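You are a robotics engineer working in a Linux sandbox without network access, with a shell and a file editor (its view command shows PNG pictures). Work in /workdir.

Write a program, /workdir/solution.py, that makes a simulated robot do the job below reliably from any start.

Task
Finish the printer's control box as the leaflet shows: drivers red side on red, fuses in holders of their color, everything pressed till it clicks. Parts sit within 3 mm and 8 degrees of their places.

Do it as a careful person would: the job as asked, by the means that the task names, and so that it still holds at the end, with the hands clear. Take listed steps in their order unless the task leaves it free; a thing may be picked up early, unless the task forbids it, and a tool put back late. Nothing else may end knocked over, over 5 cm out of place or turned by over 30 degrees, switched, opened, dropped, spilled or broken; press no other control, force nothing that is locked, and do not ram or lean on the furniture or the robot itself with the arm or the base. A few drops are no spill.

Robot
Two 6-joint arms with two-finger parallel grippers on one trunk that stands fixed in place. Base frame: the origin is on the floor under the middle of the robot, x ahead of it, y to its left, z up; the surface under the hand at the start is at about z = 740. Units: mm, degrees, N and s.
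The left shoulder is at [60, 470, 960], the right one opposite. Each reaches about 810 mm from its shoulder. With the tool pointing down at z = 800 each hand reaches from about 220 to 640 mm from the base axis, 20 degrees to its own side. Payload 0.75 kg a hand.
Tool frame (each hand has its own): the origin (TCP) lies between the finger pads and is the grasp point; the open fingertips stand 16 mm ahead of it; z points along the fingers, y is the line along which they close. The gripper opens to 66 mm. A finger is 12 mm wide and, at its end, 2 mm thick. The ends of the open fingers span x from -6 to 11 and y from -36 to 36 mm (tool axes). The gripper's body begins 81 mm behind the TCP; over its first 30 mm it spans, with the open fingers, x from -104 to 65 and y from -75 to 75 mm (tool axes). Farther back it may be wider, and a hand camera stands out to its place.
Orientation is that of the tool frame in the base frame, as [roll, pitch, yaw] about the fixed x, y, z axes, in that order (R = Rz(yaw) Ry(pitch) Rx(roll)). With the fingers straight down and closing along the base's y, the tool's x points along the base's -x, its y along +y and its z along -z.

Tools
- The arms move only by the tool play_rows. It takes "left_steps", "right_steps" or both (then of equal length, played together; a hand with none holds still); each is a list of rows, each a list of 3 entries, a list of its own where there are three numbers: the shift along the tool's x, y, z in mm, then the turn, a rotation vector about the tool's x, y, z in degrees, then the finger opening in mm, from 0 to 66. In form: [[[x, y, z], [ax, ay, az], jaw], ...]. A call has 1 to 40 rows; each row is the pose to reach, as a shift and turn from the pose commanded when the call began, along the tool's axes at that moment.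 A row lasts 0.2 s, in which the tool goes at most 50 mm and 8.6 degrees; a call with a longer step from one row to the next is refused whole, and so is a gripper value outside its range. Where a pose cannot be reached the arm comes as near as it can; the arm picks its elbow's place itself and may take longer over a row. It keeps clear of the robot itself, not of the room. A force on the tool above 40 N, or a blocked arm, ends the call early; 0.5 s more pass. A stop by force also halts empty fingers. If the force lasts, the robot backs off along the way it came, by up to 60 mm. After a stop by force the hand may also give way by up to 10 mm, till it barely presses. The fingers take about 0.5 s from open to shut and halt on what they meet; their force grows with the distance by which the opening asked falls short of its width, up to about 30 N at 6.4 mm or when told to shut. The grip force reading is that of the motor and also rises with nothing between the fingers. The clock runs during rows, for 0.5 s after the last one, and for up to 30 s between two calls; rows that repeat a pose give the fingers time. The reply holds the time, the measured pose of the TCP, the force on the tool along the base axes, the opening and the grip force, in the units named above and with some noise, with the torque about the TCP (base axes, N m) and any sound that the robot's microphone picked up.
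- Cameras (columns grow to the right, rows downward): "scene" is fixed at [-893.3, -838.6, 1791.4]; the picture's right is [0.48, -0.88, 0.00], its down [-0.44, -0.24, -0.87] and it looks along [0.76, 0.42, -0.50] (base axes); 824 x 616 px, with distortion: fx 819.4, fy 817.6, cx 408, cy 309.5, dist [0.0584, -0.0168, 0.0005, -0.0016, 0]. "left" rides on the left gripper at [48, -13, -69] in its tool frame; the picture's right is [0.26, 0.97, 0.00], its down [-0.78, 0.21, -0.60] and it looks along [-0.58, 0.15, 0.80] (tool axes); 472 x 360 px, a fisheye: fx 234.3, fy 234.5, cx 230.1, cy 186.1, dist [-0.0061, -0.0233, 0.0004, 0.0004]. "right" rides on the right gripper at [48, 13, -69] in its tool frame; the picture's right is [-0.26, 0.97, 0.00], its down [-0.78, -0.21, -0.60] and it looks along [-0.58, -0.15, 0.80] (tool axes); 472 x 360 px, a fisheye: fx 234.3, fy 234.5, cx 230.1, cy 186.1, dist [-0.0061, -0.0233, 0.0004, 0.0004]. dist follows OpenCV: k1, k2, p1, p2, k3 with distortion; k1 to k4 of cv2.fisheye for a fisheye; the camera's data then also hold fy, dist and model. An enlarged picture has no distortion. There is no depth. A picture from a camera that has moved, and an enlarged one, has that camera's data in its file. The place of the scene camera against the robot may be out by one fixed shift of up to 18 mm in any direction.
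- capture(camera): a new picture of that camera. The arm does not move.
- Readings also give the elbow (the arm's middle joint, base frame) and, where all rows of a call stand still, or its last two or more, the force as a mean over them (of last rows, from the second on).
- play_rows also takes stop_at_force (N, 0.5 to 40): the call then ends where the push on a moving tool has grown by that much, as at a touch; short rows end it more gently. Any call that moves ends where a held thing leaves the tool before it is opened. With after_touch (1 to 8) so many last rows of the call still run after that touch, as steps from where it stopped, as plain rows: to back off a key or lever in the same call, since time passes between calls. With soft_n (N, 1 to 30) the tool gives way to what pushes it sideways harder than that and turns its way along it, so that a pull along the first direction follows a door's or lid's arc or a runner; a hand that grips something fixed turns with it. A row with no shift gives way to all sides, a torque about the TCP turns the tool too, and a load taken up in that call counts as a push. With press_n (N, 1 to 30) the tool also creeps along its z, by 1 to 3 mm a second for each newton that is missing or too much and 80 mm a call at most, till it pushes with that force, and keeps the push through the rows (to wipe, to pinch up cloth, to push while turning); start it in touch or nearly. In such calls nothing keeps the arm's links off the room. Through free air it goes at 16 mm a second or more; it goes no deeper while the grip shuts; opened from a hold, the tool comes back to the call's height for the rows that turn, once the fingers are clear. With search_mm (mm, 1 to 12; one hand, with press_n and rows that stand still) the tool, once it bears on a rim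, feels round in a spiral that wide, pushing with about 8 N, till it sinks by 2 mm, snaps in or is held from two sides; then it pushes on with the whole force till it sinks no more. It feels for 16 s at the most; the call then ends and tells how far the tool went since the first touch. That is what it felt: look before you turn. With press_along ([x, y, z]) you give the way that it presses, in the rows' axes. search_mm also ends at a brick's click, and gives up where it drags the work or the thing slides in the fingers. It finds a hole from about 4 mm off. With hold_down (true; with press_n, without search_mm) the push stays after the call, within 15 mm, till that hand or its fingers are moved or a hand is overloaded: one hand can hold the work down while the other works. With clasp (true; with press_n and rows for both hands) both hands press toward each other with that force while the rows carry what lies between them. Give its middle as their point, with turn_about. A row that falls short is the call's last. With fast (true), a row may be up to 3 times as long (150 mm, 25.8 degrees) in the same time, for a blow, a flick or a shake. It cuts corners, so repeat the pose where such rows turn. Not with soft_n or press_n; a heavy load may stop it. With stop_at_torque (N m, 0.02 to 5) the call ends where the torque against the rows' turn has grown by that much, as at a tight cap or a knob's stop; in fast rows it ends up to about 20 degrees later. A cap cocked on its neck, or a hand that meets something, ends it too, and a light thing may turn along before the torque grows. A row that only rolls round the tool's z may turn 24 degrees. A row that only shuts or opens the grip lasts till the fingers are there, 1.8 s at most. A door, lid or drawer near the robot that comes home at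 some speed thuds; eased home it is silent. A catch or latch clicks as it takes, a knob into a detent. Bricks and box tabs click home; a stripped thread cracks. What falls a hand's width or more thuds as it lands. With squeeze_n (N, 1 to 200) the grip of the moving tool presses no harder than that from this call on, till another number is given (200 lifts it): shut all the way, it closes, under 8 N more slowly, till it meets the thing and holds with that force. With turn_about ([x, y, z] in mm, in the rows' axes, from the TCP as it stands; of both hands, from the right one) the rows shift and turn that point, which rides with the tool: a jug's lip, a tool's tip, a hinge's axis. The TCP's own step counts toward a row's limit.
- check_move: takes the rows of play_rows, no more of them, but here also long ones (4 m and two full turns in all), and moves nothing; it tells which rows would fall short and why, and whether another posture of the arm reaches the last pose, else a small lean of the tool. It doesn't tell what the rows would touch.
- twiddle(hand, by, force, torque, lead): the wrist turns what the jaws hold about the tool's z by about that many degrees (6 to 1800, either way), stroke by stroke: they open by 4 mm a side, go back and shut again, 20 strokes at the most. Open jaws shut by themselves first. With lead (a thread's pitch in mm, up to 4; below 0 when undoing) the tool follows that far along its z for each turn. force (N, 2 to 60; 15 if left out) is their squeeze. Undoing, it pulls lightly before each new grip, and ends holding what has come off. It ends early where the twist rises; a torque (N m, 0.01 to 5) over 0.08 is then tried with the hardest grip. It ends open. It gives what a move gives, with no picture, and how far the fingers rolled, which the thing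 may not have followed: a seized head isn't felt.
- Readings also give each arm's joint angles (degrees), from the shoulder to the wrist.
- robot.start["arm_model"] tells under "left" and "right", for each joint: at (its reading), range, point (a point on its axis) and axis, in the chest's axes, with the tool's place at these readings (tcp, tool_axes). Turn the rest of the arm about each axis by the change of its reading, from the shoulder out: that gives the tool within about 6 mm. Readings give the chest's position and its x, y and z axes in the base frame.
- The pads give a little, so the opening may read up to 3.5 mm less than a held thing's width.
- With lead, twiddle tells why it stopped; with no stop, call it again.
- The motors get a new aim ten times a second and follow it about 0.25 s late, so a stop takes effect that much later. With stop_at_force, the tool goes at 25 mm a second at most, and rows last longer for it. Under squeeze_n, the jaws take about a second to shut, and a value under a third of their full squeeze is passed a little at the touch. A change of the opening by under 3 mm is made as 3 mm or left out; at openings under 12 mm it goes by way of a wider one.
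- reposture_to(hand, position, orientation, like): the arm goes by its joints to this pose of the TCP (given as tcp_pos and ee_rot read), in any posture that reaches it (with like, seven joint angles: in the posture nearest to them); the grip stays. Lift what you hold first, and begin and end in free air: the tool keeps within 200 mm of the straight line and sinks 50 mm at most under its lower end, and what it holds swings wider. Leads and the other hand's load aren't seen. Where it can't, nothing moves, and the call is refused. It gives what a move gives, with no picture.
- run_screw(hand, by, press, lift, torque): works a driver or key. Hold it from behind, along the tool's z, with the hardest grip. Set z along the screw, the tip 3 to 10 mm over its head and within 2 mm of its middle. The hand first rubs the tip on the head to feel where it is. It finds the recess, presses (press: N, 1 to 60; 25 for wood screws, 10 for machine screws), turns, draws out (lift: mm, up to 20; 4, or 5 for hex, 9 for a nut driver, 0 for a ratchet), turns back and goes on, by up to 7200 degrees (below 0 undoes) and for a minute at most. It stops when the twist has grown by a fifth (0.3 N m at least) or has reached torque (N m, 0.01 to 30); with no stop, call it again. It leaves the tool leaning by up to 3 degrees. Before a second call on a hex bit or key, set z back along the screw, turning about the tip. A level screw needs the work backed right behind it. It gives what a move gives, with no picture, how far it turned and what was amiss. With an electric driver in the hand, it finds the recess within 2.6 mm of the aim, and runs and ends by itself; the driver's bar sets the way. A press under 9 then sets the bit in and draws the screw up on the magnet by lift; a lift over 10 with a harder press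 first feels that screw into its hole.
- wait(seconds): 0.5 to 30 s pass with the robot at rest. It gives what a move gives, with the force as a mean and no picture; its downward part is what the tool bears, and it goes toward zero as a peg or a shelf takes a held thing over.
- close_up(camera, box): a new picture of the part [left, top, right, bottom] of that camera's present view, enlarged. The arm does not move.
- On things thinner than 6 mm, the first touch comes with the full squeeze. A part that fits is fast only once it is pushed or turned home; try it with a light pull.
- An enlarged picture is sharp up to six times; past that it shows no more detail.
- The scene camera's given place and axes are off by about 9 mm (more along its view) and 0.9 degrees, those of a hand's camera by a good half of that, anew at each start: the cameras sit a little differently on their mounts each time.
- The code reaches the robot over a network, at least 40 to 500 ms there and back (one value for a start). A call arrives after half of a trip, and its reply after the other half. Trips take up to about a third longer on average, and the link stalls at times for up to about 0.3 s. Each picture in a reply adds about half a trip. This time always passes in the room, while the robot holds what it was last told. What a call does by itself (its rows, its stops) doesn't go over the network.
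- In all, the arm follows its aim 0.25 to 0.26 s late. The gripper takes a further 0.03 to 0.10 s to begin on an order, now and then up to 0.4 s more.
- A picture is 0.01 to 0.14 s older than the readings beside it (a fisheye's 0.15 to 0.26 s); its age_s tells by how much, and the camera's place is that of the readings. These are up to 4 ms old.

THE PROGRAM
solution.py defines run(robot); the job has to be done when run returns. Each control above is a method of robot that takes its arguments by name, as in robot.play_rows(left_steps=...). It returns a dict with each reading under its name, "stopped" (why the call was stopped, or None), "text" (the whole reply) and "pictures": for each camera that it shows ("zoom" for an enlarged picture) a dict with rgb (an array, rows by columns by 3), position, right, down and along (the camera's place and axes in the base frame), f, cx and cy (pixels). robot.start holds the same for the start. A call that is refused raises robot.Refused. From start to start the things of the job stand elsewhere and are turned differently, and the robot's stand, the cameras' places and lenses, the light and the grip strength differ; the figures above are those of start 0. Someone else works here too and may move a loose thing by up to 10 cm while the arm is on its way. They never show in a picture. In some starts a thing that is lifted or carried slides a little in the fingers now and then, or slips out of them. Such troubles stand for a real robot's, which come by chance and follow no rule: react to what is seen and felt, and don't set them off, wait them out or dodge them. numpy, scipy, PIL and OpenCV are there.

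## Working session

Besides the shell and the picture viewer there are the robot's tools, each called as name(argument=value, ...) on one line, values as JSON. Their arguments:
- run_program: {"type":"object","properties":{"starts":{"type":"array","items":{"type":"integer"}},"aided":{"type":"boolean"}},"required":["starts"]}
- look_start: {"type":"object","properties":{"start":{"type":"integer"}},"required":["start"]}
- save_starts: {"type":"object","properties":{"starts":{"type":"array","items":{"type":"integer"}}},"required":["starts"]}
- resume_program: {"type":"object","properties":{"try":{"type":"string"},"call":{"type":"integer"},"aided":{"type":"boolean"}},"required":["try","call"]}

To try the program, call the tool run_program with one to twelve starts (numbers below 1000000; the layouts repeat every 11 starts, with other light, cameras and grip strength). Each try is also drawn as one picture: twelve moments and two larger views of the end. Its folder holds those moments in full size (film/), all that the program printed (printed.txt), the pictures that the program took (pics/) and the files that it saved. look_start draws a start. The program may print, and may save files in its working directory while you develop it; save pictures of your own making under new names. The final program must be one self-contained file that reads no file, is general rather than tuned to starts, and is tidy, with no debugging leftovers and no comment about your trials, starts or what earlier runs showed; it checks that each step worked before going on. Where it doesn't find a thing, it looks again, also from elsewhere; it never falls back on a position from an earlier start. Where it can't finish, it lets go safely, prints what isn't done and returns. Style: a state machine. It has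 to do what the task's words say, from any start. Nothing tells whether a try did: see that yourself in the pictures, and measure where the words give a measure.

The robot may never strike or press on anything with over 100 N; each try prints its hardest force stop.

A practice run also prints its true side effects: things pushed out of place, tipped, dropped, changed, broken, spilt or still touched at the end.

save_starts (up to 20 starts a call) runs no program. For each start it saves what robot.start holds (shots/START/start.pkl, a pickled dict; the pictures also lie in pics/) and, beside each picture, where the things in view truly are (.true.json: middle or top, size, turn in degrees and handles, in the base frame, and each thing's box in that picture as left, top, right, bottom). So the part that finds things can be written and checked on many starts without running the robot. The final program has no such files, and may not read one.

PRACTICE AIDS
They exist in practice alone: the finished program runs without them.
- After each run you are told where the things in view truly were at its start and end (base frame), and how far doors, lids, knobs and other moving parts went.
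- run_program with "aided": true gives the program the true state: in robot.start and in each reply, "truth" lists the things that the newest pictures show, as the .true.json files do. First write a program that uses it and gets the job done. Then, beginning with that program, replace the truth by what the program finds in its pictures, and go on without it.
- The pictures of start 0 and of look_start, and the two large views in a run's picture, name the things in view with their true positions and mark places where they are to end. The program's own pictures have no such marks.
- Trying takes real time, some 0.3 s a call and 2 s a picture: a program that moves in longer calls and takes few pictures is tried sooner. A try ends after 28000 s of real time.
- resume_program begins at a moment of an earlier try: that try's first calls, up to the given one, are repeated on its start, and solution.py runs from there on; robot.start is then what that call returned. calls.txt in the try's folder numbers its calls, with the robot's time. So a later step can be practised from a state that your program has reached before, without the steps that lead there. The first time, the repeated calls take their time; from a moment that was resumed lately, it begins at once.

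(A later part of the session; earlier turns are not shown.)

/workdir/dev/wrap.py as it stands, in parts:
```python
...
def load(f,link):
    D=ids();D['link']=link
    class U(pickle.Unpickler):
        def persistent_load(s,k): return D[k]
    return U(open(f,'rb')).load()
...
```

```bash
cd /workdir && cat src/d_arm.py; sed -n 1,110p runs/039_start76/calls.txt | tr '\n' ';'
```

```text
# ---------------------------------------------------------------------------------------------
# The arms
# ---------------------------------------------------------------------------------------------

TIP = shift(3.1, 0, 16.5)       # from the TCP to the hand's frame
WRIST = (-3.1, 0, -216.3)       # the middle of the wrist in the hand's frame
UPPER_ARM, FOREARM, STRETCH = np.hypot(60, 300), 300.0, 599.0
LOWEST = np.array([-120, -100, 8, -120, 14, -166])
HIGHEST = np.array([120, 68, 172, 120, 121, 166])
STIFFNESS = np.array([43, 265, 227, 10.9, 37, 10.4])    # of the joints, in N m a radian
FRICTION = np.array([0.33, 0.8, 0.55, 0.7, 0.5, 0.7])   # how far each trails its aim
SAG = np.array([0, -0.45, 0.1, 0, 0, 0])
UP = np.array([0.0, 0.0, 1.0])


class Trouble(Exception):
    """A step did not work."""


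def lattice(*axes):
    return np.stack(np.meshgrid(*axes), -1).reshape(-1, len(axes))


@functools.lru_cache
def gripper_hull(opening, outward):
    """Points on the gripper in the hand's frame, each with the radius that it stands for."""
    groups = []
    for back in (0, 3, 6, 10, 15, 22, 30, 40, 55, 75):
        share = min(back / 40, 1.4)
        across = opening / 2 + np.array([4 * share, 1.6 + 17.8 * share])
        along = np.linspace(-5 - 14.6 * share, 5 + 7.8 * share, 4)
        groups.append((lattice(along, np.r_[across, -across], [-back]), 0.04 * back))
    groups.append((lattice((36, 53), (-10 - 13 * outward, 10 - 13 * outward), (-79, -92)), 9))
    groups.append((lattice(np.linspace(-97, 52, 8), np.linspace(-66, 66, 7), [-107]), 14))
    groups.append((lattice((-95, -45, 5, 50), (-64, 0, 64), (-140,)), 22))
    groups.append((lattice([0], [0], (-180, -216)), 50))
    return np.concatenate([np.c_[points, [radius] * len(points)] for points, radius in groups])


class Link:
    """The robot, and what it last reported."""

    def __init__(self, robot):
        self.robot, self.latest = robot, robot.start
        self.clicked = self.popped = False      # whether a catch was heard to take, or to let go

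    def call(self, name, **arguments):
        try:
            reply = getattr(self.robot, name)(**arguments)
        except self.robot.Refused as refusal:
            raise Trouble(f"{name} was refused: {refusal}") from None
        if "left_tcp_pos" in reply:
            self.latest = reply
        heard = str(reply.get("heard"))
        self.clicked = (self.clicked or "snap" in heard or "click" in heard) and "pop" not in heard
        self.popped |= "pop" in heard
        return reply


class Hand:
    """One arm. Joint angles are as the motors count them; poses are where the hand truly is."""

    def __init__(self, link, side):
        self.link, self.side, self.outward = link, side, 1 if side == "left" else -1
        self.shoulder = np.add(link.latest["arm_model"][side]["point"][1], link.latest["chest position"])
        self.error = np.zeros(12)   # offsets of the joints, then of the hand on the wrist
        self.aim, self.jaw = self.angles, min(self.width, 66.0)
        self.adrift = True          # whether the aim is only guessed, as after a stop
        self.lags = {}              # how far the joints trailed, by the ways in which they moved
        self.slack = SAG            # how far they trailed when the hand last came to rest in free air
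        self.load = self.hold = self.held_width = None  # the thing in the fingers, and its pose there
        picture = link.latest["pictures"][side]
        self.lens = {key: value for key, value in picture.items() if key != "rgb"}
        axes = Rotation.from_matrix(np.transpose([picture[key] for key in ("right", "down", "along")]))
        self.camera = inverse(self.pose) @ shift(*picture["position"]) @ turn(*axes.as_rotvec(degrees=True))
        self.home = shift(self.shoulder[0] + 250, self.shoulder[1] * 0.9, TABLE + 260) @ pointing(0)

    # Readings

    @property
    def width(self):
        return self.link.latest[f"{self.side}_grip_width"]

    @property
    def angles(self):
        reading = self.link.latest
        rotation = Rotation.from_euler("xyz", reading[f"{self.side}_ee_rot"], degrees=True)
        return self.solve(shift(*reading[f"{self.side}_tcp_pos"]) @ turn(*rotation.as_rotvec(degrees=True)) @ TIP)

    @property
    def pose(self):
        return self.pose_at(self.angles)

    @property
    def slipped(self):
        return self.load is not None and self.width < self.held_width * 0.5

    # Kinematics

    def elbow(self, q):
        return shift(*self.shoulder) @ turn(z=q[0]) @ turn(y=q[1]) @ shift(60, 0, 300) @ turn(y=q[2] - 90)

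    def forward(self, q):
        wrist = self.elbow(q) @ shift(FOREARM) @ turn(x=q[3]) @ turn(y=q[4]) @ turn(x=q[5]) @ turn(y=90)
        return wrist @ shift(*np.negative(WRIST))

    def reach_for(self, wrist):
        """The first three angles, which bring the wrist to this point or as near as they can."""
        way = wrist - self.shoulder
        span = np.clip(length(way), 100, STRETCH)
        raised, bend = np.degrees(np.arccos([
            (UPPER_ARM ** 2 + span ** 2 - FOREARM ** 2) / (2 * UPPER_ARM * span),
            (UPPER_ARM ** 2 + FOREARM ** 2 - span ** 2) / (2 * UPPER_ARM * FOREARM)]))
        crank = heading((300, 60))
        return np.array([heading(way), heading((way[2], length(way[:2]))) - raised - crank, 180 + crank - bend])

    def solve(self, pose):
        arm = self.reach_for(carry(pose, WRIST))
        m = inverse(turn(z=arm[0]) @ turn(y=arm[1] + arm[2] - 90)) @ pose @ turn(y=-90)
        wrist = np.arctan2(m[1, 0], -m[2, 0]), np.arccos(np.clip(m[0, 0], -1, 1)), np.arctan2(m[0, 1], m[0, 2])
        return np.r_[arm, np.degrees(wrist)]

    def pose_at(self, q, error=None):
        error = self.error if error is None else error
        return self.forward(q + error[:6]) @ nudge(error[6:])

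    def joints(self, pose):
        return self.solve(pose @ inverse(nudge(self.error[6:]))) - self.error[:6]

    def strain(self, pose):
        """How awkward a pose is for this arm: 0 if easy, infinite if out of its reach."""
        if not 230 < length(carry(pose, WRIST) - self.shoulder) < STRETCH - 4:
            return np.inf
        q = self.joints(pose)
        room = np.minimum(q - LOWEST, HIGHEST - q)
        if room.min() < 0:
            return np.inf
        tight = np.maximum(1 - room / (10, 5, 45, 40, 12, 20), 0)
        return tight @ (1, 1, 3, 1, 2, 3) + abs(q[3]) / 100 + abs(q[5]) / 300

    # The room that the arm takes up

    def hull(self, pose, opening=None):
        points = gripper_hull(round(self.width if opening is None else opening), self.outward)
        return np.c_[carry(pose, points[:, :3]), points[:, 3]]

    def bulk(self, q):
        """The hull together with the forearm and the load."""
        pose, forearm = self.pose_at(q), carry(self.elbow(q), lattice(np.linspace(0, FOREARM, 6), [0], [0]))
        load = [solid_hull(self.load.shape, pose @ self.hold)] if self.load else []
        return np.vstack([self.hull(pose), np.c_[forearm, [45] * 6], *load])

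    def solids(self, q=None, without=()):
        q = self.angles if q is None else q
        pose = self.pose_at(q)
        load = [(self.load.shape, pose @ self.hold)] if self.load not in (None, *without) else []
        return [(gripper(round(self.width), self.outward), pose), (FOREARM_SHAPE, self.elbow(q)), *load]

    # Paths, as lists of joint angles

    def straight(self, start, end, step=12.0):
        way = gap(start, end)
        rows = int(max(length(way[:3]) / step, length(way[3:]) / 3))
        return [self.joints(start @ nudge(way * share)) for share in np.linspace(0, 1, 2 + rows)[1:]]

    def sweep(self, start, end):
        """The wrist goes straight while its own joints turn evenly."""
        first, last = (carry(self.forward(q), WRIST) for q in (start, end))
        rows = int(max(length(last - first) / 30, np.abs(end - start)[3:].max() / 6))
        return [np.r_[self.reach_for(first + (last - first) * share), (start + (end - start) * share)[3:]]
                for share in np.linspace(0, 1, 2 + rows)]

    # Moving

    def play(self, path, jaw=None, rest=0):
        """Aim at each set of angles in turn. Then stay there for `rest` more rows, and set the fingers."""
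        aims = [self.aim]
        for q in path:
            step = gap(self.forward(aims[-1]), self.forward(q))
            aims += list(np.linspace(aims[-1], q, 2 + int(max(length(step[:3]) / 42, length(step[3:]) / 7.5)))[1:])
        jaw = self.jaw if jaw is None else float(np.clip(jaw, 0, 66))
        rows = [(q, self.jaw) for q in aims[1:]] + [(aims[-1], jaw)] * rest
        for first in range(0, len(rows), 40):
            batch, origin = rows[first:first + 40], self.forward(self.aim) @ inverse(TIP)
            steps = [[*gap(origin, self.forward(q) @ inverse(TIP)).reshape(2, 3).tolist(), gape] for q, gape in batch]
            reply = self.link.call("play_rows", **{f"{self.side}_steps": steps})
            problem = reply["stopped"] or ("out of reach" in reply["text"] and "out of reach")
            self.aim, self.jaw = self.angles if problem else batch[-1][0], batch[-1][1]
            if problem:
                self.adrift = True
                raise Trouble(f"the {self.side} hand stopped: {problem}")
            if self.slipped:
                raise Trouble(f"the {self.side} hand has lost the {self.load.kind.name}")

    def settle(self):
        """If the aim is not known, command the pose that the hand is in. That is refused near the other hand."""
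        if self.adrift:
            aim = self.angles + SAG
            pose = self.forward(aim) @ inverse(TIP)
            tilt = Rotation.from_matrix(pose[:3, :3]).as_euler("xyz", degrees=True)
            with contextlib.suppress(Trouble):
                self.link.call("reposture_to", hand=self.side, position=pose[:3, 3].tolist(), orientation=tilt.tolist())
                self.aim, self.adrift = aim, False

    def grip(self, jaw):
        self.play([], jaw, rest=5)

    def relax(self):
        """Stop pushing on whatever the hand touches."""
        self.play([self.angles + self.slack], rest=2)

    def push(self, start, down, aside=0 * UP):
        """From the angles at which the hand touched, press down and to one side with these forces."""
        sideways = self.give(aside)
        sideways += np.tanh(sideways / 0.1) * FRICTION * (1, 0, 0, 1, 1, 0)
        self.play([start + self.slack + self.give(-down * UP) + sideways], rest=3)

    def glide(self, goal, step=5.0):
        """Go on straight from where the hand is. Joints that have no way to go are held still."""
        moving = np.abs(self.joints(goal) - self.angles) > 0.2
        lag = np.where(moving, self.aim - self.angles, self.slack * (0, 1, 1, 0, 1, 0))
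        self.play([q + lag for q in self.straight(self.pose, goal, step)], rest=2)

    def draw(self, way, force=0.0):
        """Go straight by this vector, with a lead for the joints' friction and for a force against it."""
        path = self.straight(self.pose, shift(*way) @ self.pose, 8)
        lead = np.tanh((path[0] - self.angles) / 0.1) * FRICTION + SAG + self.give(force * unit(way))
        self.play([q + lead for q in path], rest=2)

    def line_up(self, goal, way, tolerance, tries=4):
        """Run up to a pose along `way`, again and again, till the aim makes up for the joints' friction."""
        end = self.joints(goal)
        run = end - self.joints(shift(*-20 * way) @ goal)
        sense = np.where(run < -0.05, -1, 1)
        run = sense * np.maximum(np.abs(run), 2.8 * FRICTION)
        lag = self.lags.setdefault(tuple(sense), sense * FRICTION + SAG)
        for attempt in range(tries):
            self.play([end + lag - run * share for share in (1, 1, 1, 0.8, 0.6, 0.4, 0.2, 0.08, 0)], rest=2)
            lag += (end - self.angles).clip(-2, 2) * (0.6 if attempt else 0.9)
            self.slack = self.aim - self.angles
            miss, askew = self.pose[:3, 3] - goal[:3, 3], length(gap(goal, self.pose)[3:])
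            if max(length(np.cross(miss, way)), abs(miss @ way) / 2, askew / 2) < tolerance:
                break

    def give(self, force):
        """By how much the joints' aims must lead for the fingertips to push with this force."""
        q = self.angles
        moves = np.array([self.forward(q + step)[:3, 3] - self.forward(q)[:3, 3] for step in 0.01 * np.eye(6)])
        return np.degrees(moves @ force / np.radians(0.01) / 1000 / STIFFNESS)

    # Looking

    def view(self, picture, screens):
        return View(picture, self.pose @ self.camera, [(fingers(round(self.width), 0.8), self.pose), *screens])

    def overview(self, screens=()):
        return self.view(self.link.call("capture", camera=self.side)["pictures"][self.side], screens)

    def close_up(self, point, radius, screens=()):
        """An enlarged picture of what lies within `radius` of a point."""
        seen = carry(inverse(self.pose @ self.camera), point)
        half = np.clip(self.lens["f"] * np.arctan(radius / length(seen)), 30, 170)
        middle = np.clip(project(self.lens, seen), half, (472 - half, 360 - half))
        box = [float(edge) for edge in (*middle - half, *middle + half)]
        return self.view(self.link.call("close_up", camera=self.side, box=box)["pictures"]["zoom"], screens)

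    def calibrate_camera(self):
        """Find from the sight of its own fingers where the camera sits on the hand. Tells whether that is sure."""
        view = View(self.overview().lens, self.camera)
        sight = unit(-view.eye)
        guesses = [shift(*sight * depth + (x, y, 0)) for x, y, depth in lattice((-6, 0, 6), (-6, 0, 6), (-9, 0, 9))]
        pose, score = best_fit(fingers(self.width), shift(), guesses, [view], (8, 8, 8, 0.6, 0.6, 0.6))
        if score > 0.5:
            self.camera = inverse(pose) @ self.camera
        return score > 0.75


def calibrate_arms(hands, sightings):
    """Find the arms' errors from (hand, angles, pose in its frame) of one thing that stands on the table.

    Gives that thing's pose, and by how much each sighting still differs from it.
    """
    usual = np.tile([1, 0.8, 1, 2.5, 2, 3, 3, 3, 3, 0.6, 0.6, 0.6], 2)

    def standing(x):
        return shift(x[0], x[1], TABLE) @ turn(z=x[2])

    def gaps(x):
        errors = dict(zip(hands, x[3:].reshape(2, 12)))
        return np.array([gap(standing(x), hand.pose_at(q, errors[hand]) @ seen) for hand, q, seen in sightings])

    def misfit(x):
        return np.r_[(gaps(x) / (1, 1, 1.5, 0.35, 0.35, 0.35)).ravel(), x[3:] / usual]

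    hand, q, seen = sightings[0]
    first = hand.pose_at(q) @ seen
    found = least_squares(misfit, np.r_[first[:2, 3], heading(first[:, 0]), np.zeros(24)], loss="soft_l1").x
    hands[0].error, hands[1].error = found[3:].reshape(2, 12)
    return standing(found), length(gaps(found)[:, :3])


1 0.8 s reposture_to;2 1.6 s reposture_to;3 4.8 s play_rows;4 8.3 s play_rows;5 8.4 s capture;6 11.4 s play_rows;7 14.0 s play_rows;8 14.1 s capture;9 17.8 s play_rows;10 17.9 s capture;11 21.4 s play_rows;12 21.5 s close_up;13 24.9 s play_rows;14 25.0 s close_up;15 29.9 s play_rows;16 30.0 s close_up;17 37.7 s play_rows;18 37.9 s close_up;19 42.5 s play_rows;20 42.6 s close_up;21 47.2 s play_rows;22 51.0 s play_rows;23 51.1 s close_up;24 55.9 s play_rows;25 56.0 s close_up;26 63.4 s play_rows;27 63.5 s close_up;28 69.6 s play_rows;29 69.7 s close_up;30 75.1 s play_rows;31 79.3 s play_rows;32 79.4 s capture;33 84.0 s play_rows;34 84.1 s close_up;35 89.3 s play_rows;36 89.5 s capture;37 89.8 s close_up;38 90.6 s close_up;39 91.5 s close_up;40 92.6 s close_up;41 93.7 s close_up;42 97.3 s play_rows;43 97.4 s capture;44 98.0 s close_up;45 99.2 s close_up;46 103.6 s play_rows;47 103.7 s capture;48 106.5 s play_rows;49 106.5 s capture;50 109.7 s play_rows;51 113.9 s play_rows;52 114.0 s capture;53 114.4 s close_up;54 121.3 s play_rows;55 125.7 s play_rows;56 125.8 s close_up;57 130.1 s play_rows;58 132.9 s play_rows;59 135.7 s play_rows;60 137.5 s play_rows;61 139.4 s play_rows;62 141.4 s play_rows;63 141.5 s close_up;64 148.9 s play_rows;65 149.0 s close_up;66 152.0 s play_rows;67 153.6 s wait;68 154.4 s reposture_to;69 154.5 s close_up;70 162.4 s play_rows;71 162.6 s close_up;72 165.2 s play_rows;73 166.8 s wait;74 167.6 s reposture_to;75 167.7 s close_up;76 174.5 s play_rows;77 174.6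 s close_up;78 178.3 s play_rows;79 181.1 s play_rows;80 183.1 s play_rows;81 184.3 s play_rows;82 187.0 s play_rows;83 189.2 s play_rows;84 193.5 s play_rows;85 193.6 s close_up;86 197.6 s play_rows;87 200.4 s play_rows;88 203.3 s play_rows;89 206.1 s play_rows;90 208.2 s play_rows;91 209.9 s play_rows;92 217.4 s play_rows;93 218.6 s play_rows;94 220.4 s play_rows;95 222.6 s play_rows;96 222.7 s close_up;97 227.5 s play_rows;98 232.8 s play_rows;99 232.9 s close_up;100 236.7 s play_rows;101 239.7 s play_rows;102 242.5 s play_rows;103 245.3 s play_rows;104 247.3 s play_rows;105 249.1 s play_rows;106 251.1 s play_rows;107 251.2 s close_up;108 261.6 s play_rows;109 262.4 s play_rows;110 267.4 s play_rows;
```

```bash
cd /workdir && ls runs/039_start76/pics | grep png | sed -n 1,45p | tr '\n' ' '; cat src/f_plan.py
```

```text
000_left.png 000_right.png 000_scene.png 006_left.png 010_right.png 012_right.png 015_zoom.png 017_zoom.png 020_zoom.png 023_zoom.png 025_zoom.png 029_zoom.png 032_zoom.png 035_zoom.png 038_zoom.png 042_right.png 045_zoom.png 048_right.png 049_zoom.png 050_zoom.png 051_zoom.png 052_zoom.png 053_zoom.png 056_right.png 057_zoom.png 058_zoom.png 061_right.png 063_right.png 067_left.png 068_zoom.png 072_zoom.png 081_zoom.png 084_zoom.png 088_zoom.png 091_zoom.png 095_zoom.png 098_zoom.png 107_zoom.png 121_zoom.png 125_zoom.png 134_zoom.png 139_zoom.png 149_zoom.png 154_zoom.png 158_zoom.png # ---------------------------------------------------------------------------------------------
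# Planning: each choice is the cheapest of many candidates, checked for reach and for room
# ---------------------------------------------------------------------------------------------

STANDOFF = 45       # from where a hand looks at what it is about to grip
EASY_REACH = 535    # from the shoulder, with the fingers straight down


@dataclass(eq=False)
class Grasp:
    hand: Hand
    thing: Thing
    use: str            # "fit", "pass", "move" or "pull"
    grip: Grip
    pose: np.ndarray
    hold: np.ndarray    # the thing's pose in the hand, once the fingers have squared it
    opening: float


def cheapest(options, more):
    """Of (cost, option) pairs, the one that is cheapest with the further costs that `more` yields for it."""
    least, best = np.inf, None
    for cost, option in sorted(options, key=lambda pair: pair[0]):
        if cost >= least:
            break
        for cost in itertools.accumulate(more(option), initial=cost):
            if cost >= least:
                break
        else:
            least, best = cost, option
    return least, best


def crowding(hull, scene, least, ample):
    """A cost from 0 to 3 for having less than ample room; infinite under the least."""
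    room = clearance(hull, scene)
    return np.inf if room < least else 3 * max(ample - room, 0) / (ample - least)


def beyond_reach(hand, point):
    return max(length((point - hand.shoulder)[:2]) - EASY_REACH, 0)


def backed(pose, distance):
    return pose @ shift(z=-distance)


class Planner:
    def __init__(self, bench, hands):
        self.bench, self.hands = bench, hands
        self.fitter, self.helper = hands
        self.random = np.random.default_rng(0)
        self.unrest = 0.1   # how much chance counts in a choice; more after a failure

    def other(self, hand):
        return self.hands[hand is self.hands[0]]

    def chance(self):
        return self.random.uniform(0, self.unrest)

    def assign_roles(self):
        """Make that arm the fitter with which the least has to be moved about."""
        def work(hands):
            self.fitter, self.helper = hands
            box = self.bench.box
            parts = [thing for thing in self.bench.things if thing.kind not in (BOX_KIND, RACK_KIND)]
            cost = sum(min(beyond_reach(self.taker(part.pose), part.middle) / 35, 3) for part in parts)
            if self.overreach(box.pose) > 30:
                cost += self.slide()[0] + self.grasp(self.fitter, box, "pull")[0] / 2
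            return cost

        self.fitter, self.helper = min(self.hands, self.hands[::-1], key=work)

    def route(self, hand, goal):
        """A path that rises as far as is needed, crosses over, and comes down on the goal."""
        scene = self.bench.obstacles() + [TABLE_TOP] + self.other(hand).solids(without=[hand.load])

        def room(path):
            return min(clearance(hand.bulk(q), scene) for q in path)

        start, end = hand.angles, hand.joints(goal)
        at_ends = min(room([start]), room([end]), 12)
        options = []
        for back, lift in itertools.product((0, 70), (0, 25, 50, 80, 120, 170, 230)):
            low, high = (hand.joints(shift(-back, 0, lift) @ pose) for pose in (hand.pose, goal))
            low, high = np.clip((low, high), np.min((start, end, LOWEST), 0), np.max((start, end, HIGHEST), 0))
            rising, across, sinking = hand.sweep(start, low), hand.sweep(low, high), hand.sweep(high, end)
            spare = room(across)
            if room(rising + sinking) > at_ends - 4 and spare > 3:
                options.append((spare, rising[1:] + across[1:] + sinking[1:] if back + lift else across[1:]))
                if spare > min(8 + 4 * len(across), 32):
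                    break
        if not options:
            raise Trouble(f"no free way for the {hand.side} hand")
        return max(options, key=lambda option: option[0])[1]

    # Looking

    def vantage(self, hand, targets, distances, tilts, dislike=lambda pose: 0, screens=()):
        """A pose from which the hand's camera sees these points past the screens."""
        point, sight = np.mean(targets, 0), unit(np.array([-0.24, 0.05 * hand.outward, 0.95]))
        scene = self.bench.obstacles() + [TABLE_TOP, *screens]
        options = []
        for yaw, tilt, distance in self.random.uniform(*np.transpose([(-110, 110), tilts, distances]), (700, 3)):
            attitude = pointing(heading(point - hand.shoulder) + yaw, tilt)
            pose = placed(attitude, point - carry(attitude, hand.camera[:3, 3] + sight * distance))
            options.append((hand.strain(pose) + dislike(pose) + self.chance(), pose))

        def more(pose):
            eye = carry(pose, hand.camera[:3, 3])
            hidden = cast(scene, eye, unit(targets - eye))[0] < length(targets - eye) - 2
            yield 8 * hidden.mean()
            yield crowding(hand.bulk(hand.joints(pose)), scene, 18, 40)

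        return cheapest(options, more)[1]

    def watch(self, part, seated):
        """A pose from which the helper sees the fitter put a part on its seat: near, low and across."""
        fitter, helper, seat = self.fitter, self.helper, seated[:3, 3]
        low = fitter.joints(shift(z=part.kind.entry) @ seated @ inverse(fitter.hold))
        foot = carry(shift(z=4) @ seated, part.shape.points[part.shape.points[:, 2] < 4])
        foot = np.r_[foot, seat + lattice(*[(-45, -25, 25, 45)] * 2, [6])]
        own_sight = unit(seat - carry(fitter.pose_at(low), fitter.camera[:3, 3]))

        def dislike(pose):
            sight = seat - carry(pose, helper.camera[:3, 3])
            along_row = abs(unit(sight * (1, 1, 0)) @ self.bench.box.pose[:3, 0]) - 0.72
            askance = 10 * abs(along_row) if part.shape.large else 25 * max(along_row, 0)
            parallax = 1 - abs(unit(sight) @ own_sight)
            return length(sight) / 80 - 4 * parallax + 8 * abs(unit(sight)[2] + 0.6) + askance

        screens = fitter.solids(without=[] if part.shape.large else [part]) + fitter.solids(low, [part])
        return self.vantage(helper, foot, (110 + 1.3 * part.shape.radius, 400), (20, 60), dislike, screens)

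    # Gripping

    def passing(self, hand, thing, hold):
        """(cost, grasp in the thing's frame) for each way in which the fitter can take it from this hold."""
        giver = [(gripper(round(thing.kind.grips[0].width), hand.outward), inverse(hold))]
        ways = []
        for grip, spare in itertools.product(thing.kind.fitting, (16, 12, 9)):
            for pose in grip.from_above():
                grasp = Grasp(self.fitter, thing, "fit", grip, pose, inverse(pose), grip.width + spare)
                hull = np.vstack([self.fitter.hull(backed(pose, back), grasp.opening) for back in (0, 10)])
                tips = hull[:, 3] < 3
                spread = np.degrees(np.arccos(np.clip(pose[:3, 2] @ hold[2, :3], -1, 1)))
                cost = crowding(hull[tips], giver, 0.8, 2.5) + crowding(hull[~tips], giver, 8, 25)
                if np.isfinite(cost) and spread < 155:
                    ways.append((cost + max(spread - 115, 0) / 15 + (16 - spare) / 3.5, grasp))
        return ways

    def holds(self, thing, use):
        """(cost, grip, hand pose, the same if square to the thing, skew) for each way to close on a thing."""
        if use == "fit":
            for grip in thing.kind.fitting:
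                for pose in grip.from_above():
                    yield 0, grip, thing.pose @ pose, thing.pose @ pose, 0
            return
        floor = carry(thing.pose, thing.shape.corners)[:, 2].min() + 0.5
        skews = {"pull": (-10, 0, 10), "pass": range(-36, 37, 12), "move": range(-48, 49, 12)}[use]
        offsets = [(0, 0), (0, 0.5)]
        if use == "move":
            offsets += [(0, 1.3), (0, 2.2), *itertools.product((-0.2, 0.2, -0.45, 0.45), (0, 0.5, 1.3))]
        for grip in thing.kind.grips:
            line, at = thing.pose[:3, :3] @ grip.axis, shift(*carry(thing.pose, grip.centre))
            if abs(line[2]) > 0.65 or (use == "pass" and not grip.firm):
                continue
            across = unit(np.cross(line, UP)) * thing.shape.radius
            for way, tilt in itertools.product((line, -line), range(-48, 49, 8)):
                square = turn(z=heading(way) - 90) @ turn(x=heading((length(way[:2]), way[2]))) @ pointing(0, tilt)
                square = square @ shift(z=grip.depth)
                lowest = carry(at @ square, lattice((-5, 5), (-grip.width / 2, grip.width / 2), [0]))[:, 2].min()
                skewed = [(skew, turn(z=skew) @ square) for skew in skews]
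                for aside, shallow in offsets:
                    raised = shift(*aside * across + UP * (max(floor - lowest, 0) + shallow * grip.depth)) @ at
                    cost = abs(tilt) / 30 + 2 * shallow + 7 * abs(aside) + 4 * (not grip.firm)
                    for skew, pose in skewed:
                        yield cost + (skew / 12) ** 2, grip, raised @ pose, raised @ square, skew

    def grasp(self, hand, thing, use, dislike=lambda grasp: 0):
        """The best grasp of a thing by this hand for this use, as (cost, grasp)."""
        scene = self.bench.obstacles(thing) + [(thing.shape, thing.pose)]
        options = []
        for cost, grip, pose, square, skew in self.holds(thing, use):
            for spare in (14, 7) if length(carry(pose, WRIST) - hand.shoulder) < STRETCH else ():
                opening = min(grip.width + spare + min(abs(skew) / 3, 8), 66)
                grasp = Grasp(hand, thing, use, grip, pose, inverse(square) @ thing.pose, opening)
                options.append((cost + 7 / spare + self.chance(), grasp))

        def more(grasp):
            yield hand.strain(grasp.pose) + dislike(grasp)
            pad = carry(grasp.pose, (0, -grasp.opening, -2))
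            yield 0 if use != "move" or thing.shape.cast(thing.pose, pad, grasp.pose[None, :3, 1])[0] < 99 else np.inf
            yield hand.strain(backed(grasp.pose, STANDOFF)) / 2
            hull = np.vstack([hand.hull(backed(grasp.pose, back), grasp.opening) for back in (0, 8, 20, STANDOFF)])
            yield crowding(hull, scene, 0.5, 4)
            yield crowding(hull[hull[:, 3] > 3], scene + [TABLE_TOP], 6, 20)
            if use == "pass":
                yield min((cost for cost, _ in self.passing(hand, thing, grasp.hold)), default=np.inf)
            if use == "fit":
                yield self.seating(thing, grasp.hold)[0]

        return cheapest(options, more)

    def next_grasp(self, things):
        """How to go on with one of these parts: fit it, hand it over, or else bring it nearer."""
        ways = [(0, self.fitter, "fit"), (1, self.helper, "pass"), *((9, hand, "move") for hand in self.hands)]
        least, best = np.inf, None
        for (extra, hand, use), thing in itertools.product(ways, things):
            if use == "move" and hand is self.taker(thing.pose) and not beyond_reach(hand, thing.middle):
                extra += 10
            if extra < least and (use == "move" or hand is self.taker(thing.pose)):
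                cost, grasp = self.grasp(hand, thing, use)
                if cost + extra < least:
                    least, best = cost + extra, grasp
        return best

    def taker(self, pose):
        """The hand that has to pick up a part which lies so."""
        return self.fitter if pose[2, 2] > 0.9 else self.helper

    # Carrying

    def seating(self, thing, hold):
        """The best turn of a held part on the present step's seat, as (cost, pose on the box)."""
        box, seat = self.bench.box, self.bench.steps[0][1]
        options = []
        for yaw in thing.kind.turns:
            pose = box.pose @ seat @ turn(z=yaw) @ inverse(hold)
            options.append((self.fitter.strain(pose) + self.fitter.strain(shift(z=60) @ pose), seat @ turn(z=yaw)))
        return min(options, key=lambda option: option[0])

    def meeting(self, hand):
        """Where to hand a part over, low above the bare table: (giver's pose, fitter's grasp on the part)."""
        fitter, scene = self.fitter, self.bench.obstacles()
        ways = {}
        for cost, grasp in sorted(self.passing(hand, hand.load, hand.hold), key=lambda way: -way[0]):
            both = np.r_[hand.hull(shift()), fitter.hull(hand.hold @ grasp.pose, grasp.opening)]
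            ways[grasp.pose.tobytes()] = cost + self.seating(hand.load, grasp.hold)[0], grasp, both
        options, now = [], hand.angles
        bounds = np.transpose([(260, 560), (-280, 280), (-70, 70), (15, 90), (-20, 20), (0, 2), (0, 1)])
        for x, y, yaw, tilt, lean, flip, rise in self.random.uniform(*bounds, (4000, 7)):
            attitude = pointing(heading((x, y) - hand.shoulder[:2]) + yaw, tilt) @ turn(z=lean + 180 * int(flip))
            for cost, grasp, both in ways.values():
                height = max(24 - (both[:, :3] @ attitude[2, :3] - both[:, 3]).min(), 40) + 90 * rise ** 3
                cost += height / 20 + max(360 - x, 0) / 50 + self.chance()
                options.append((cost, (shift(x, y, TABLE + height) @ attitude, grasp)))

        def more(option):
            giver, taker = option[0], option[0] @ hand.hold @ option[1].pose
            yield hand.strain(giver)
            yield fitter.strain(taker) + fitter.strain(backed(taker, STANDOFF + 20)) / 2
            yield np.abs(hand.joints(giver) - now).max() / 150
            yield crowding(np.array([[*giver[:2, 3], TABLE + 10, 0]]), scene, 15, 60)
            hulls = [fitter.bulk(fitter.joints(backed(taker, back))) for back in (0, STANDOFF + 20)]
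            hulls += [hand.bulk(hand.joints(giver)), hand.hull(backed(giver, STANDOFF))]
            yield crowding(np.vstack(hulls), scene, 12, 30) + crowding(np.vstack(hulls), [TABLE_TOP], 15, 22)

        return cheapest(options, more)[1]

    def spot(self, hand, keep_free):
        """A hand pose that sets the load down at rest, where it can be taken well."""
        thing, shape = hand.load, hand.load.shape
        scene, options = self.bench.obstacles() + list(keep_free), []
        up = -hand.hold[2, :3]
        rests = [rest @ turn(z=yaw) for rest in thing.kind.rests for yaw in thing.kind.turns]
        lying = max(rests, key=lambda rest: rest[2, :3] @ up) @ shift(*-shape.middle)
        lying = shift(z=TABLE - carry(lying, shape.corners)[:, 2].min()) @ lying
        taker = self.taker(lying)
        for x, y, yaw in self.random.uniform((225, -520, 0), (620, 520, 360), (4000, 3)):
            pose = shift(x, y) @ turn(z=yaw) @ lying
            cost = beyond_reach(taker, pose[:3, 3]) / 12 + length(pose[:3, 3] - hand.pose[:3, 3]) / 400
            options.append((cost + max(320 - x, 0) / 80, pose))

        def more(pose):
            yield hand.strain(pose @ inverse(hand.hold))
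            hull = np.vstack([hand.hull(backed(pose @ inverse(hand.hold), back), hand.width + 14) for back in (0, 30)])
            under = solid_hull(shape, pose) * (1, 1, 0, 0) + (0, 0, TABLE + 3, 0)
            edge = max(215 - under[:, 0].min(), 0) / 5
            yield crowding(hull, scene, 8, 22) + crowding(under, scene, 8, 40) + edge

        pose = cheapest(options, more)[1]
        return None if pose is None else pose @ inverse(hand.hold)

    # Sliding the box

    def overreach(self, pose):
        """By how much the farthest seat of a box at this pose is beyond the fitter's easy reach."""
        return max(beyond_reach(self.fitter, (pose @ seat)[:3, 3]) for _, seat in self.bench.steps)

    def track(self, way):
        """The box at places all along a slide."""
        box = self.bench.box
        return [(box.shape, shift(*way * share) @ box.pose) for share in np.linspace(0, 1, 2 + int(length(way) / 25))]

    def in_the_way(self, way):
        track, box = self.track(way), self.bench.box
        blockers = []
        for thing in self.bench.things:
            hull = solid_hull(thing.shape, shift(z=20) @ thing.pose)
            if thing is not box and clearance(hull, track[1:]) < min(14, clearance(hull, track[:1]) - 2):
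                blockers.append(thing)
        return blockers

    def slide(self):
        """(cost, way) to slide the box: toward the fitter's shoulder, as the arm is weak to the side."""
        box, options = self.bench.box, []
        inward = unit((self.fitter.shoulder - box.middle) * (1, 1, 0))
        for veer, distance in lattice(range(-24, 25, 8), range(20, 260, 10)):
            way = carry(turn(z=veer), inward) * distance
            cost = self.overreach(shift(*way) @ box.pose) / 8 + abs(veer) / 16 + distance / 100
            if carry(shift(*way) @ box.pose, BOX.corners)[:, 0].min() > 240:
                options.append((cost + self.chance(), way))

        def more(way):
            yield sum({RACK_KIND: np.inf, COVER_KIND: 5}.get(thing.kind, 2) for thing in self.in_the_way(way))

        return cheapest(options, more)
```

View /workdir/runs/039_start76/film/04_184s.png

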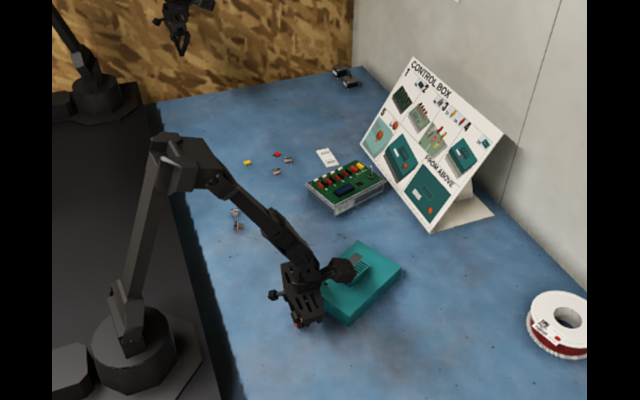

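```bash
cd /workdir && python3 - <<'E'
import cv2, numpy as np, json
names=['072','081','084','088','091','095','098','107']
ims=[]
for n in names:
    im=cv2.imread(f'runs/039_start76/pics/{n}_zoom.png'); im=cv2.resize(im,(380,380))
    cv2.putText(im,n,(5,25),0,0.9,(0,255,255),2); ims.append(im)
    j=json.load(open(f'runs/039_start76/pics/{n}_zoom.json'))
    print(n,{k:(np.round(v,2).tolist() if k in('position','along','right','down') else v) for k,v in j.items() if k in ('position','along','right','down','f')})
cv2.imwrite('/tmp/m.png',np.vstack([np.hstack(ims[:4]),np.hstack(ims[4:])]))
E
cat src/e_bench.py
```

```text
072 {'position': [443.1, -268.7, 869.4], 'right': [-0.23, 0.97, -0.0], 'down': [0.77, 0.18, 0.61], 'along': [0.59, 0.14, -0.8], 'f': 1013.3}
081 {'position': [442.0, -267.2, 860.0], 'right': [-0.27, 0.96, -0.02], 'down': [0.77, 0.23, 0.59], 'along': [0.57, 0.15, -0.8], 'f': 856.5}
084 {'position': [382.5, -314.3, 870.5], 'right': [0.76, 0.65, 0.0], 'down': [0.52, -0.62, 0.59], 'along': [0.38, -0.45, -0.81], 'f': 893.8}
088 {'position': [386.9, -315.2, 862.5], 'right': [0.76, 0.65, 0.04], 'down': [0.5, -0.62, 0.61], 'along': [0.42, -0.44, -0.79], 'f': 889.9}
091 {'position': [382.0, -413.9, 862.8], 'right': [-0.99, 0.11, -0.01], 'down': [0.09, 0.8, 0.59], 'along': [0.07, 0.59, -0.81], 'f': 830.4}
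095 {'position': [387.5, -412.6, 861.5], 'right': [-0.99, 0.11, -0.05], 'down': [0.06, 0.79, 0.61], 'along': [0.11, 0.6, -0.79], 'f': 832.9}
098 {'position': [328.2, -413.8, 857.5], 'right': [0.28, 0.96, 0.02], 'down': [0.77, -0.24, 0.6], 'along': [0.58, -0.15, -0.8], 'f': 832.1}
107 {'position': [496.1, -127.2, 884.2], 'right': [-0.03, 0.99, 0.12], 'down': [0.51, -0.09, 0.86], 'along': [0.86, 0.09, -0.5], 'f': 162.9}
# ---------------------------------------------------------------------------------------------
# The things of the job
# ---------------------------------------------------------------------------------------------

X, Y, Z = np.eye(3)


@dataclass(eq=False)
class Grip:
    """A way to take hold of a thing, in its own frame."""
    centre: tuple       # the point between the pads
    axis: np.ndarray    # the line along which they close
    width: float
    depth: float        # how far the fingertips reach past the centre
    firm: bool = True   # fit for handing over, and not only for a short carry

    def from_above(self):
        """The two hand poses that take this grip along the thing's own vertical."""
        return [shift(*self.centre) @ pointing(heading(self.axis) + side) @ shift(z=self.depth) for side in (90, -90)]


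@dataclass(eq=False)
class Kind:
    name: str
    shape: Shape
    paints: tuple           # the colours that give it away from afar
    rests: tuple            # the attitudes in which it can lie
    grips: tuple = ()       # for picking it up
    fitting: tuple = ()     # for pressing it home
    twin: np.ndarray = None     # the turn after which it looks much the same, but doesn't fit
    turns: tuple = (0,)     # about its vertical, under which it fits as well
    entry: float = 0.0      # how far above its seat it begins to go in
    play: float = 0.0       # how far off it may be there
    snug: float = 0.0       # how far above its seat the catch begins to resist

    def attitudes(self):
        return [turn(z=yaw) @ rest for rest in self.rests for yaw in range(0, 360, 12)]

    def right_way(self, pose, views, margin=0.03):
        """A pose found in these views, or its look-alike if they speak for that."""
        return pose if self.twin is None else likelier(self.shape, pose, self.twin, views, margin)


BOX_KIND = Kind("box", BOX, ("green",), (turn(),), grips=(
    *(Grip((x, y, 53), Y, depth, 3) for x, y, _, depth, _, _ in FITTINGS if y == DRIVER_SEATS[0][1]),
    *(Grip((x, y, 53), X, 16.85, 3) for x, y, _ in DRIVER_SEATS),
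    *(Grip((x, -31, 53), Y, 23.6, 3) for x in (-50, -33, -16)),
    Grip((-33, -31, 53), X, 53.6, 3)))
DRIVER_KIND = Kind(
    "driver", DRIVER, ("black", "white", "red", "gold"),
    (turn(y=-103.6), turn(y=103.6), turn(x=104), turn(x=-104), turn(), turn(x=180)),
    grips=(Grip((0, 0, 2.3), Y, 20.4, 7), Grip((0, 0, 2.3), X, 15.2, 7), Grip((0, 0, 5.8), Z, 22.6, 7, False)),
    fitting=(Grip((0, 0, 12), X, 9, 3.5), Grip((0, 0, 12), Y, 14, 3.5)),
    twin=turn(z=180), entry=5.5, play=1.0, snug=1.2)
FUSE_KINDS = {
    paint: Kind(
        f"{paint} fuse", shape, (paint,), (turn(y=-88), turn(x=180), turn(x=90), turn()),
        grips=(Grip((0, 0, 4), Y, 18.4, 3), Grip((0, 0, 4), X, 4.9, 4), Grip((0, 0, 3), Z, 19.2, 3, False)),
        fitting=(Grip((0, 0, 8), X, 5.9, 4),),
        twin=shift(z=12.6) @ turn(x=180), turns=(0, 180), entry=6.6, play=1.3, snug=4.2)
    for paint, shape in FUSES.items()
}
COVER_KIND = Kind(
    "cover", COVER, ("teal",), (turn(),),
    grips=(Grip((0, 3, 49), Y, 30, 6, False),), fitting=(Grip((0, 3, 49), Y, 30, 7),),
    entry=12, play=1.5, snug=4)
KNOB_GRIPS = tuple(Grip((0, 0, 9), turn(z=yaw)[:3, 0], 24.4, 4) for yaw in range(0, 180, 30))
KNOB_KIND = Kind(
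    "knob", KNOB, ("orange",), (turn(), turn(x=180), turn(x=90)),
    grips=(*KNOB_GRIPS, Grip((0, 0, 9), Z, 18, 5, False)), fitting=KNOB_GRIPS,
    twin=shift(z=18) @ turn(x=180), turns=tuple(range(0, 360, 20)), entry=9, play=1.3, snug=2.5)
RACK_KIND = Kind("rack", RACK, ("white",), (turn(),))

# The leaflet's steps in their order: what goes where on the box.
STEPS = [
    *((DRIVER_KIND, shift(*seat)) for seat in DRIVER_SEATS),
    *((FUSE_KINDS[paint], shift(*seat)) for paint, seat in FUSE_SEATS.items()),
    (COVER_KIND, shift(*COVER_SEAT)),
    (KNOB_KIND, shift(*SHAFT, COVER_TOP + 1)),
]


class Thing:
    def __init__(self, kind, pose, shape):
        self.kind, self.pose, self.shape = kind, pose, shape

    @property
    def middle(self):
        return carry(self.pose, self.shape.middle)

    @property
    def top(self):
        """Four points just above the thing."""
        low, high = self.shape.corners.min(0), self.shape.corners.max(0)
        return carry(self.pose, lattice(*0.7 * np.c_[low, high][:2], [min(high[2], 60) + 2]))


class Bench:
    """What is known to lie on the table, and the steps that are left."""

    def __init__(self):
        self.things, self.steps = [], list(STEPS)
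        self.fitted = []        # the steps that are done
        self.missed = []        # things that were not found again, to be kept clear of till they are

    def all(self, kind):
        return [thing for thing in self.things if thing.kind is kind]

    @property
    def box(self):
        return next(iter(self.all(BOX_KIND)), None)

    @property
    def closed(self):
        return any(kind is COVER_KIND for kind, _ in self.fitted)

    @property
    def deck(self):
        """The height of the face on which a thing comes to lie that falls on the box."""
        return COVER_TOP if self.closed else BOARD_TOP

    def assembly(self, without=None):
        """The shape of the box with the parts that are fitted."""
        return Shape(BOX.solids + [(carry(step[1], rings), paint) for step in self.fitted if step is not without
                                   for rings, paint in step[0].shape.solids])

    def seat_under(self, kind, pose):
        """The present step's seat, turned to suit, if such a part at this pose stands in it or on its rim."""
        for yaw in kind.turns if kind is self.steps[0][0] else ():
            seat = self.steps[0][1] @ turn(z=yaw)
            miss = gap(self.box.pose @ seat, pose)
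            if length(miss[:2]) < 6 and miss[2] < kind.entry + 3 and length(miss[3:]) < 13:
                return seat
        return None

    def paints(self, kind):
        return COVER_KIND.paints if kind is BOX_KIND and self.closed else kind.paints

    def missing(self, *held):
        wanted = Counter([BOX_KIND, RACK_KIND, *(kind for kind, _ in self.steps)])
        return list(wanted - Counter(thing.kind for thing in self.things + list(held)))

    def scene(self, *without):
        return [(thing.shape, thing.pose) for thing in self.things if thing not in without]

    def obstacles(self, *without):
        return self.scene(*without) + [(thing.shape, thing.pose) for thing in self.missed] + [STAND, FAR_END]

    def add(self, thing):
        self.things.append(thing)
        if thing.kind not in self.missing():
            self.missed = [other for other in self.missed if other.kind is not thing.kind]

    def miss(self, thing):
        self.things.remove(thing)
        self.missed += [thing] if thing.shape.large else []

    def fit(self, part):
        """The present step is done with this part."""
        self.things.remove(part)
        self.fitted.append(self.steps.pop(0))
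        self.box.shape = self.assembly()

    def unfit(self, step):
        """This step has to be done again, before the others."""
        self.fitted = [other for other in self.fitted if other is not step]
        self.steps.insert(0, step)
        self.box.shape = self.assembly()
```

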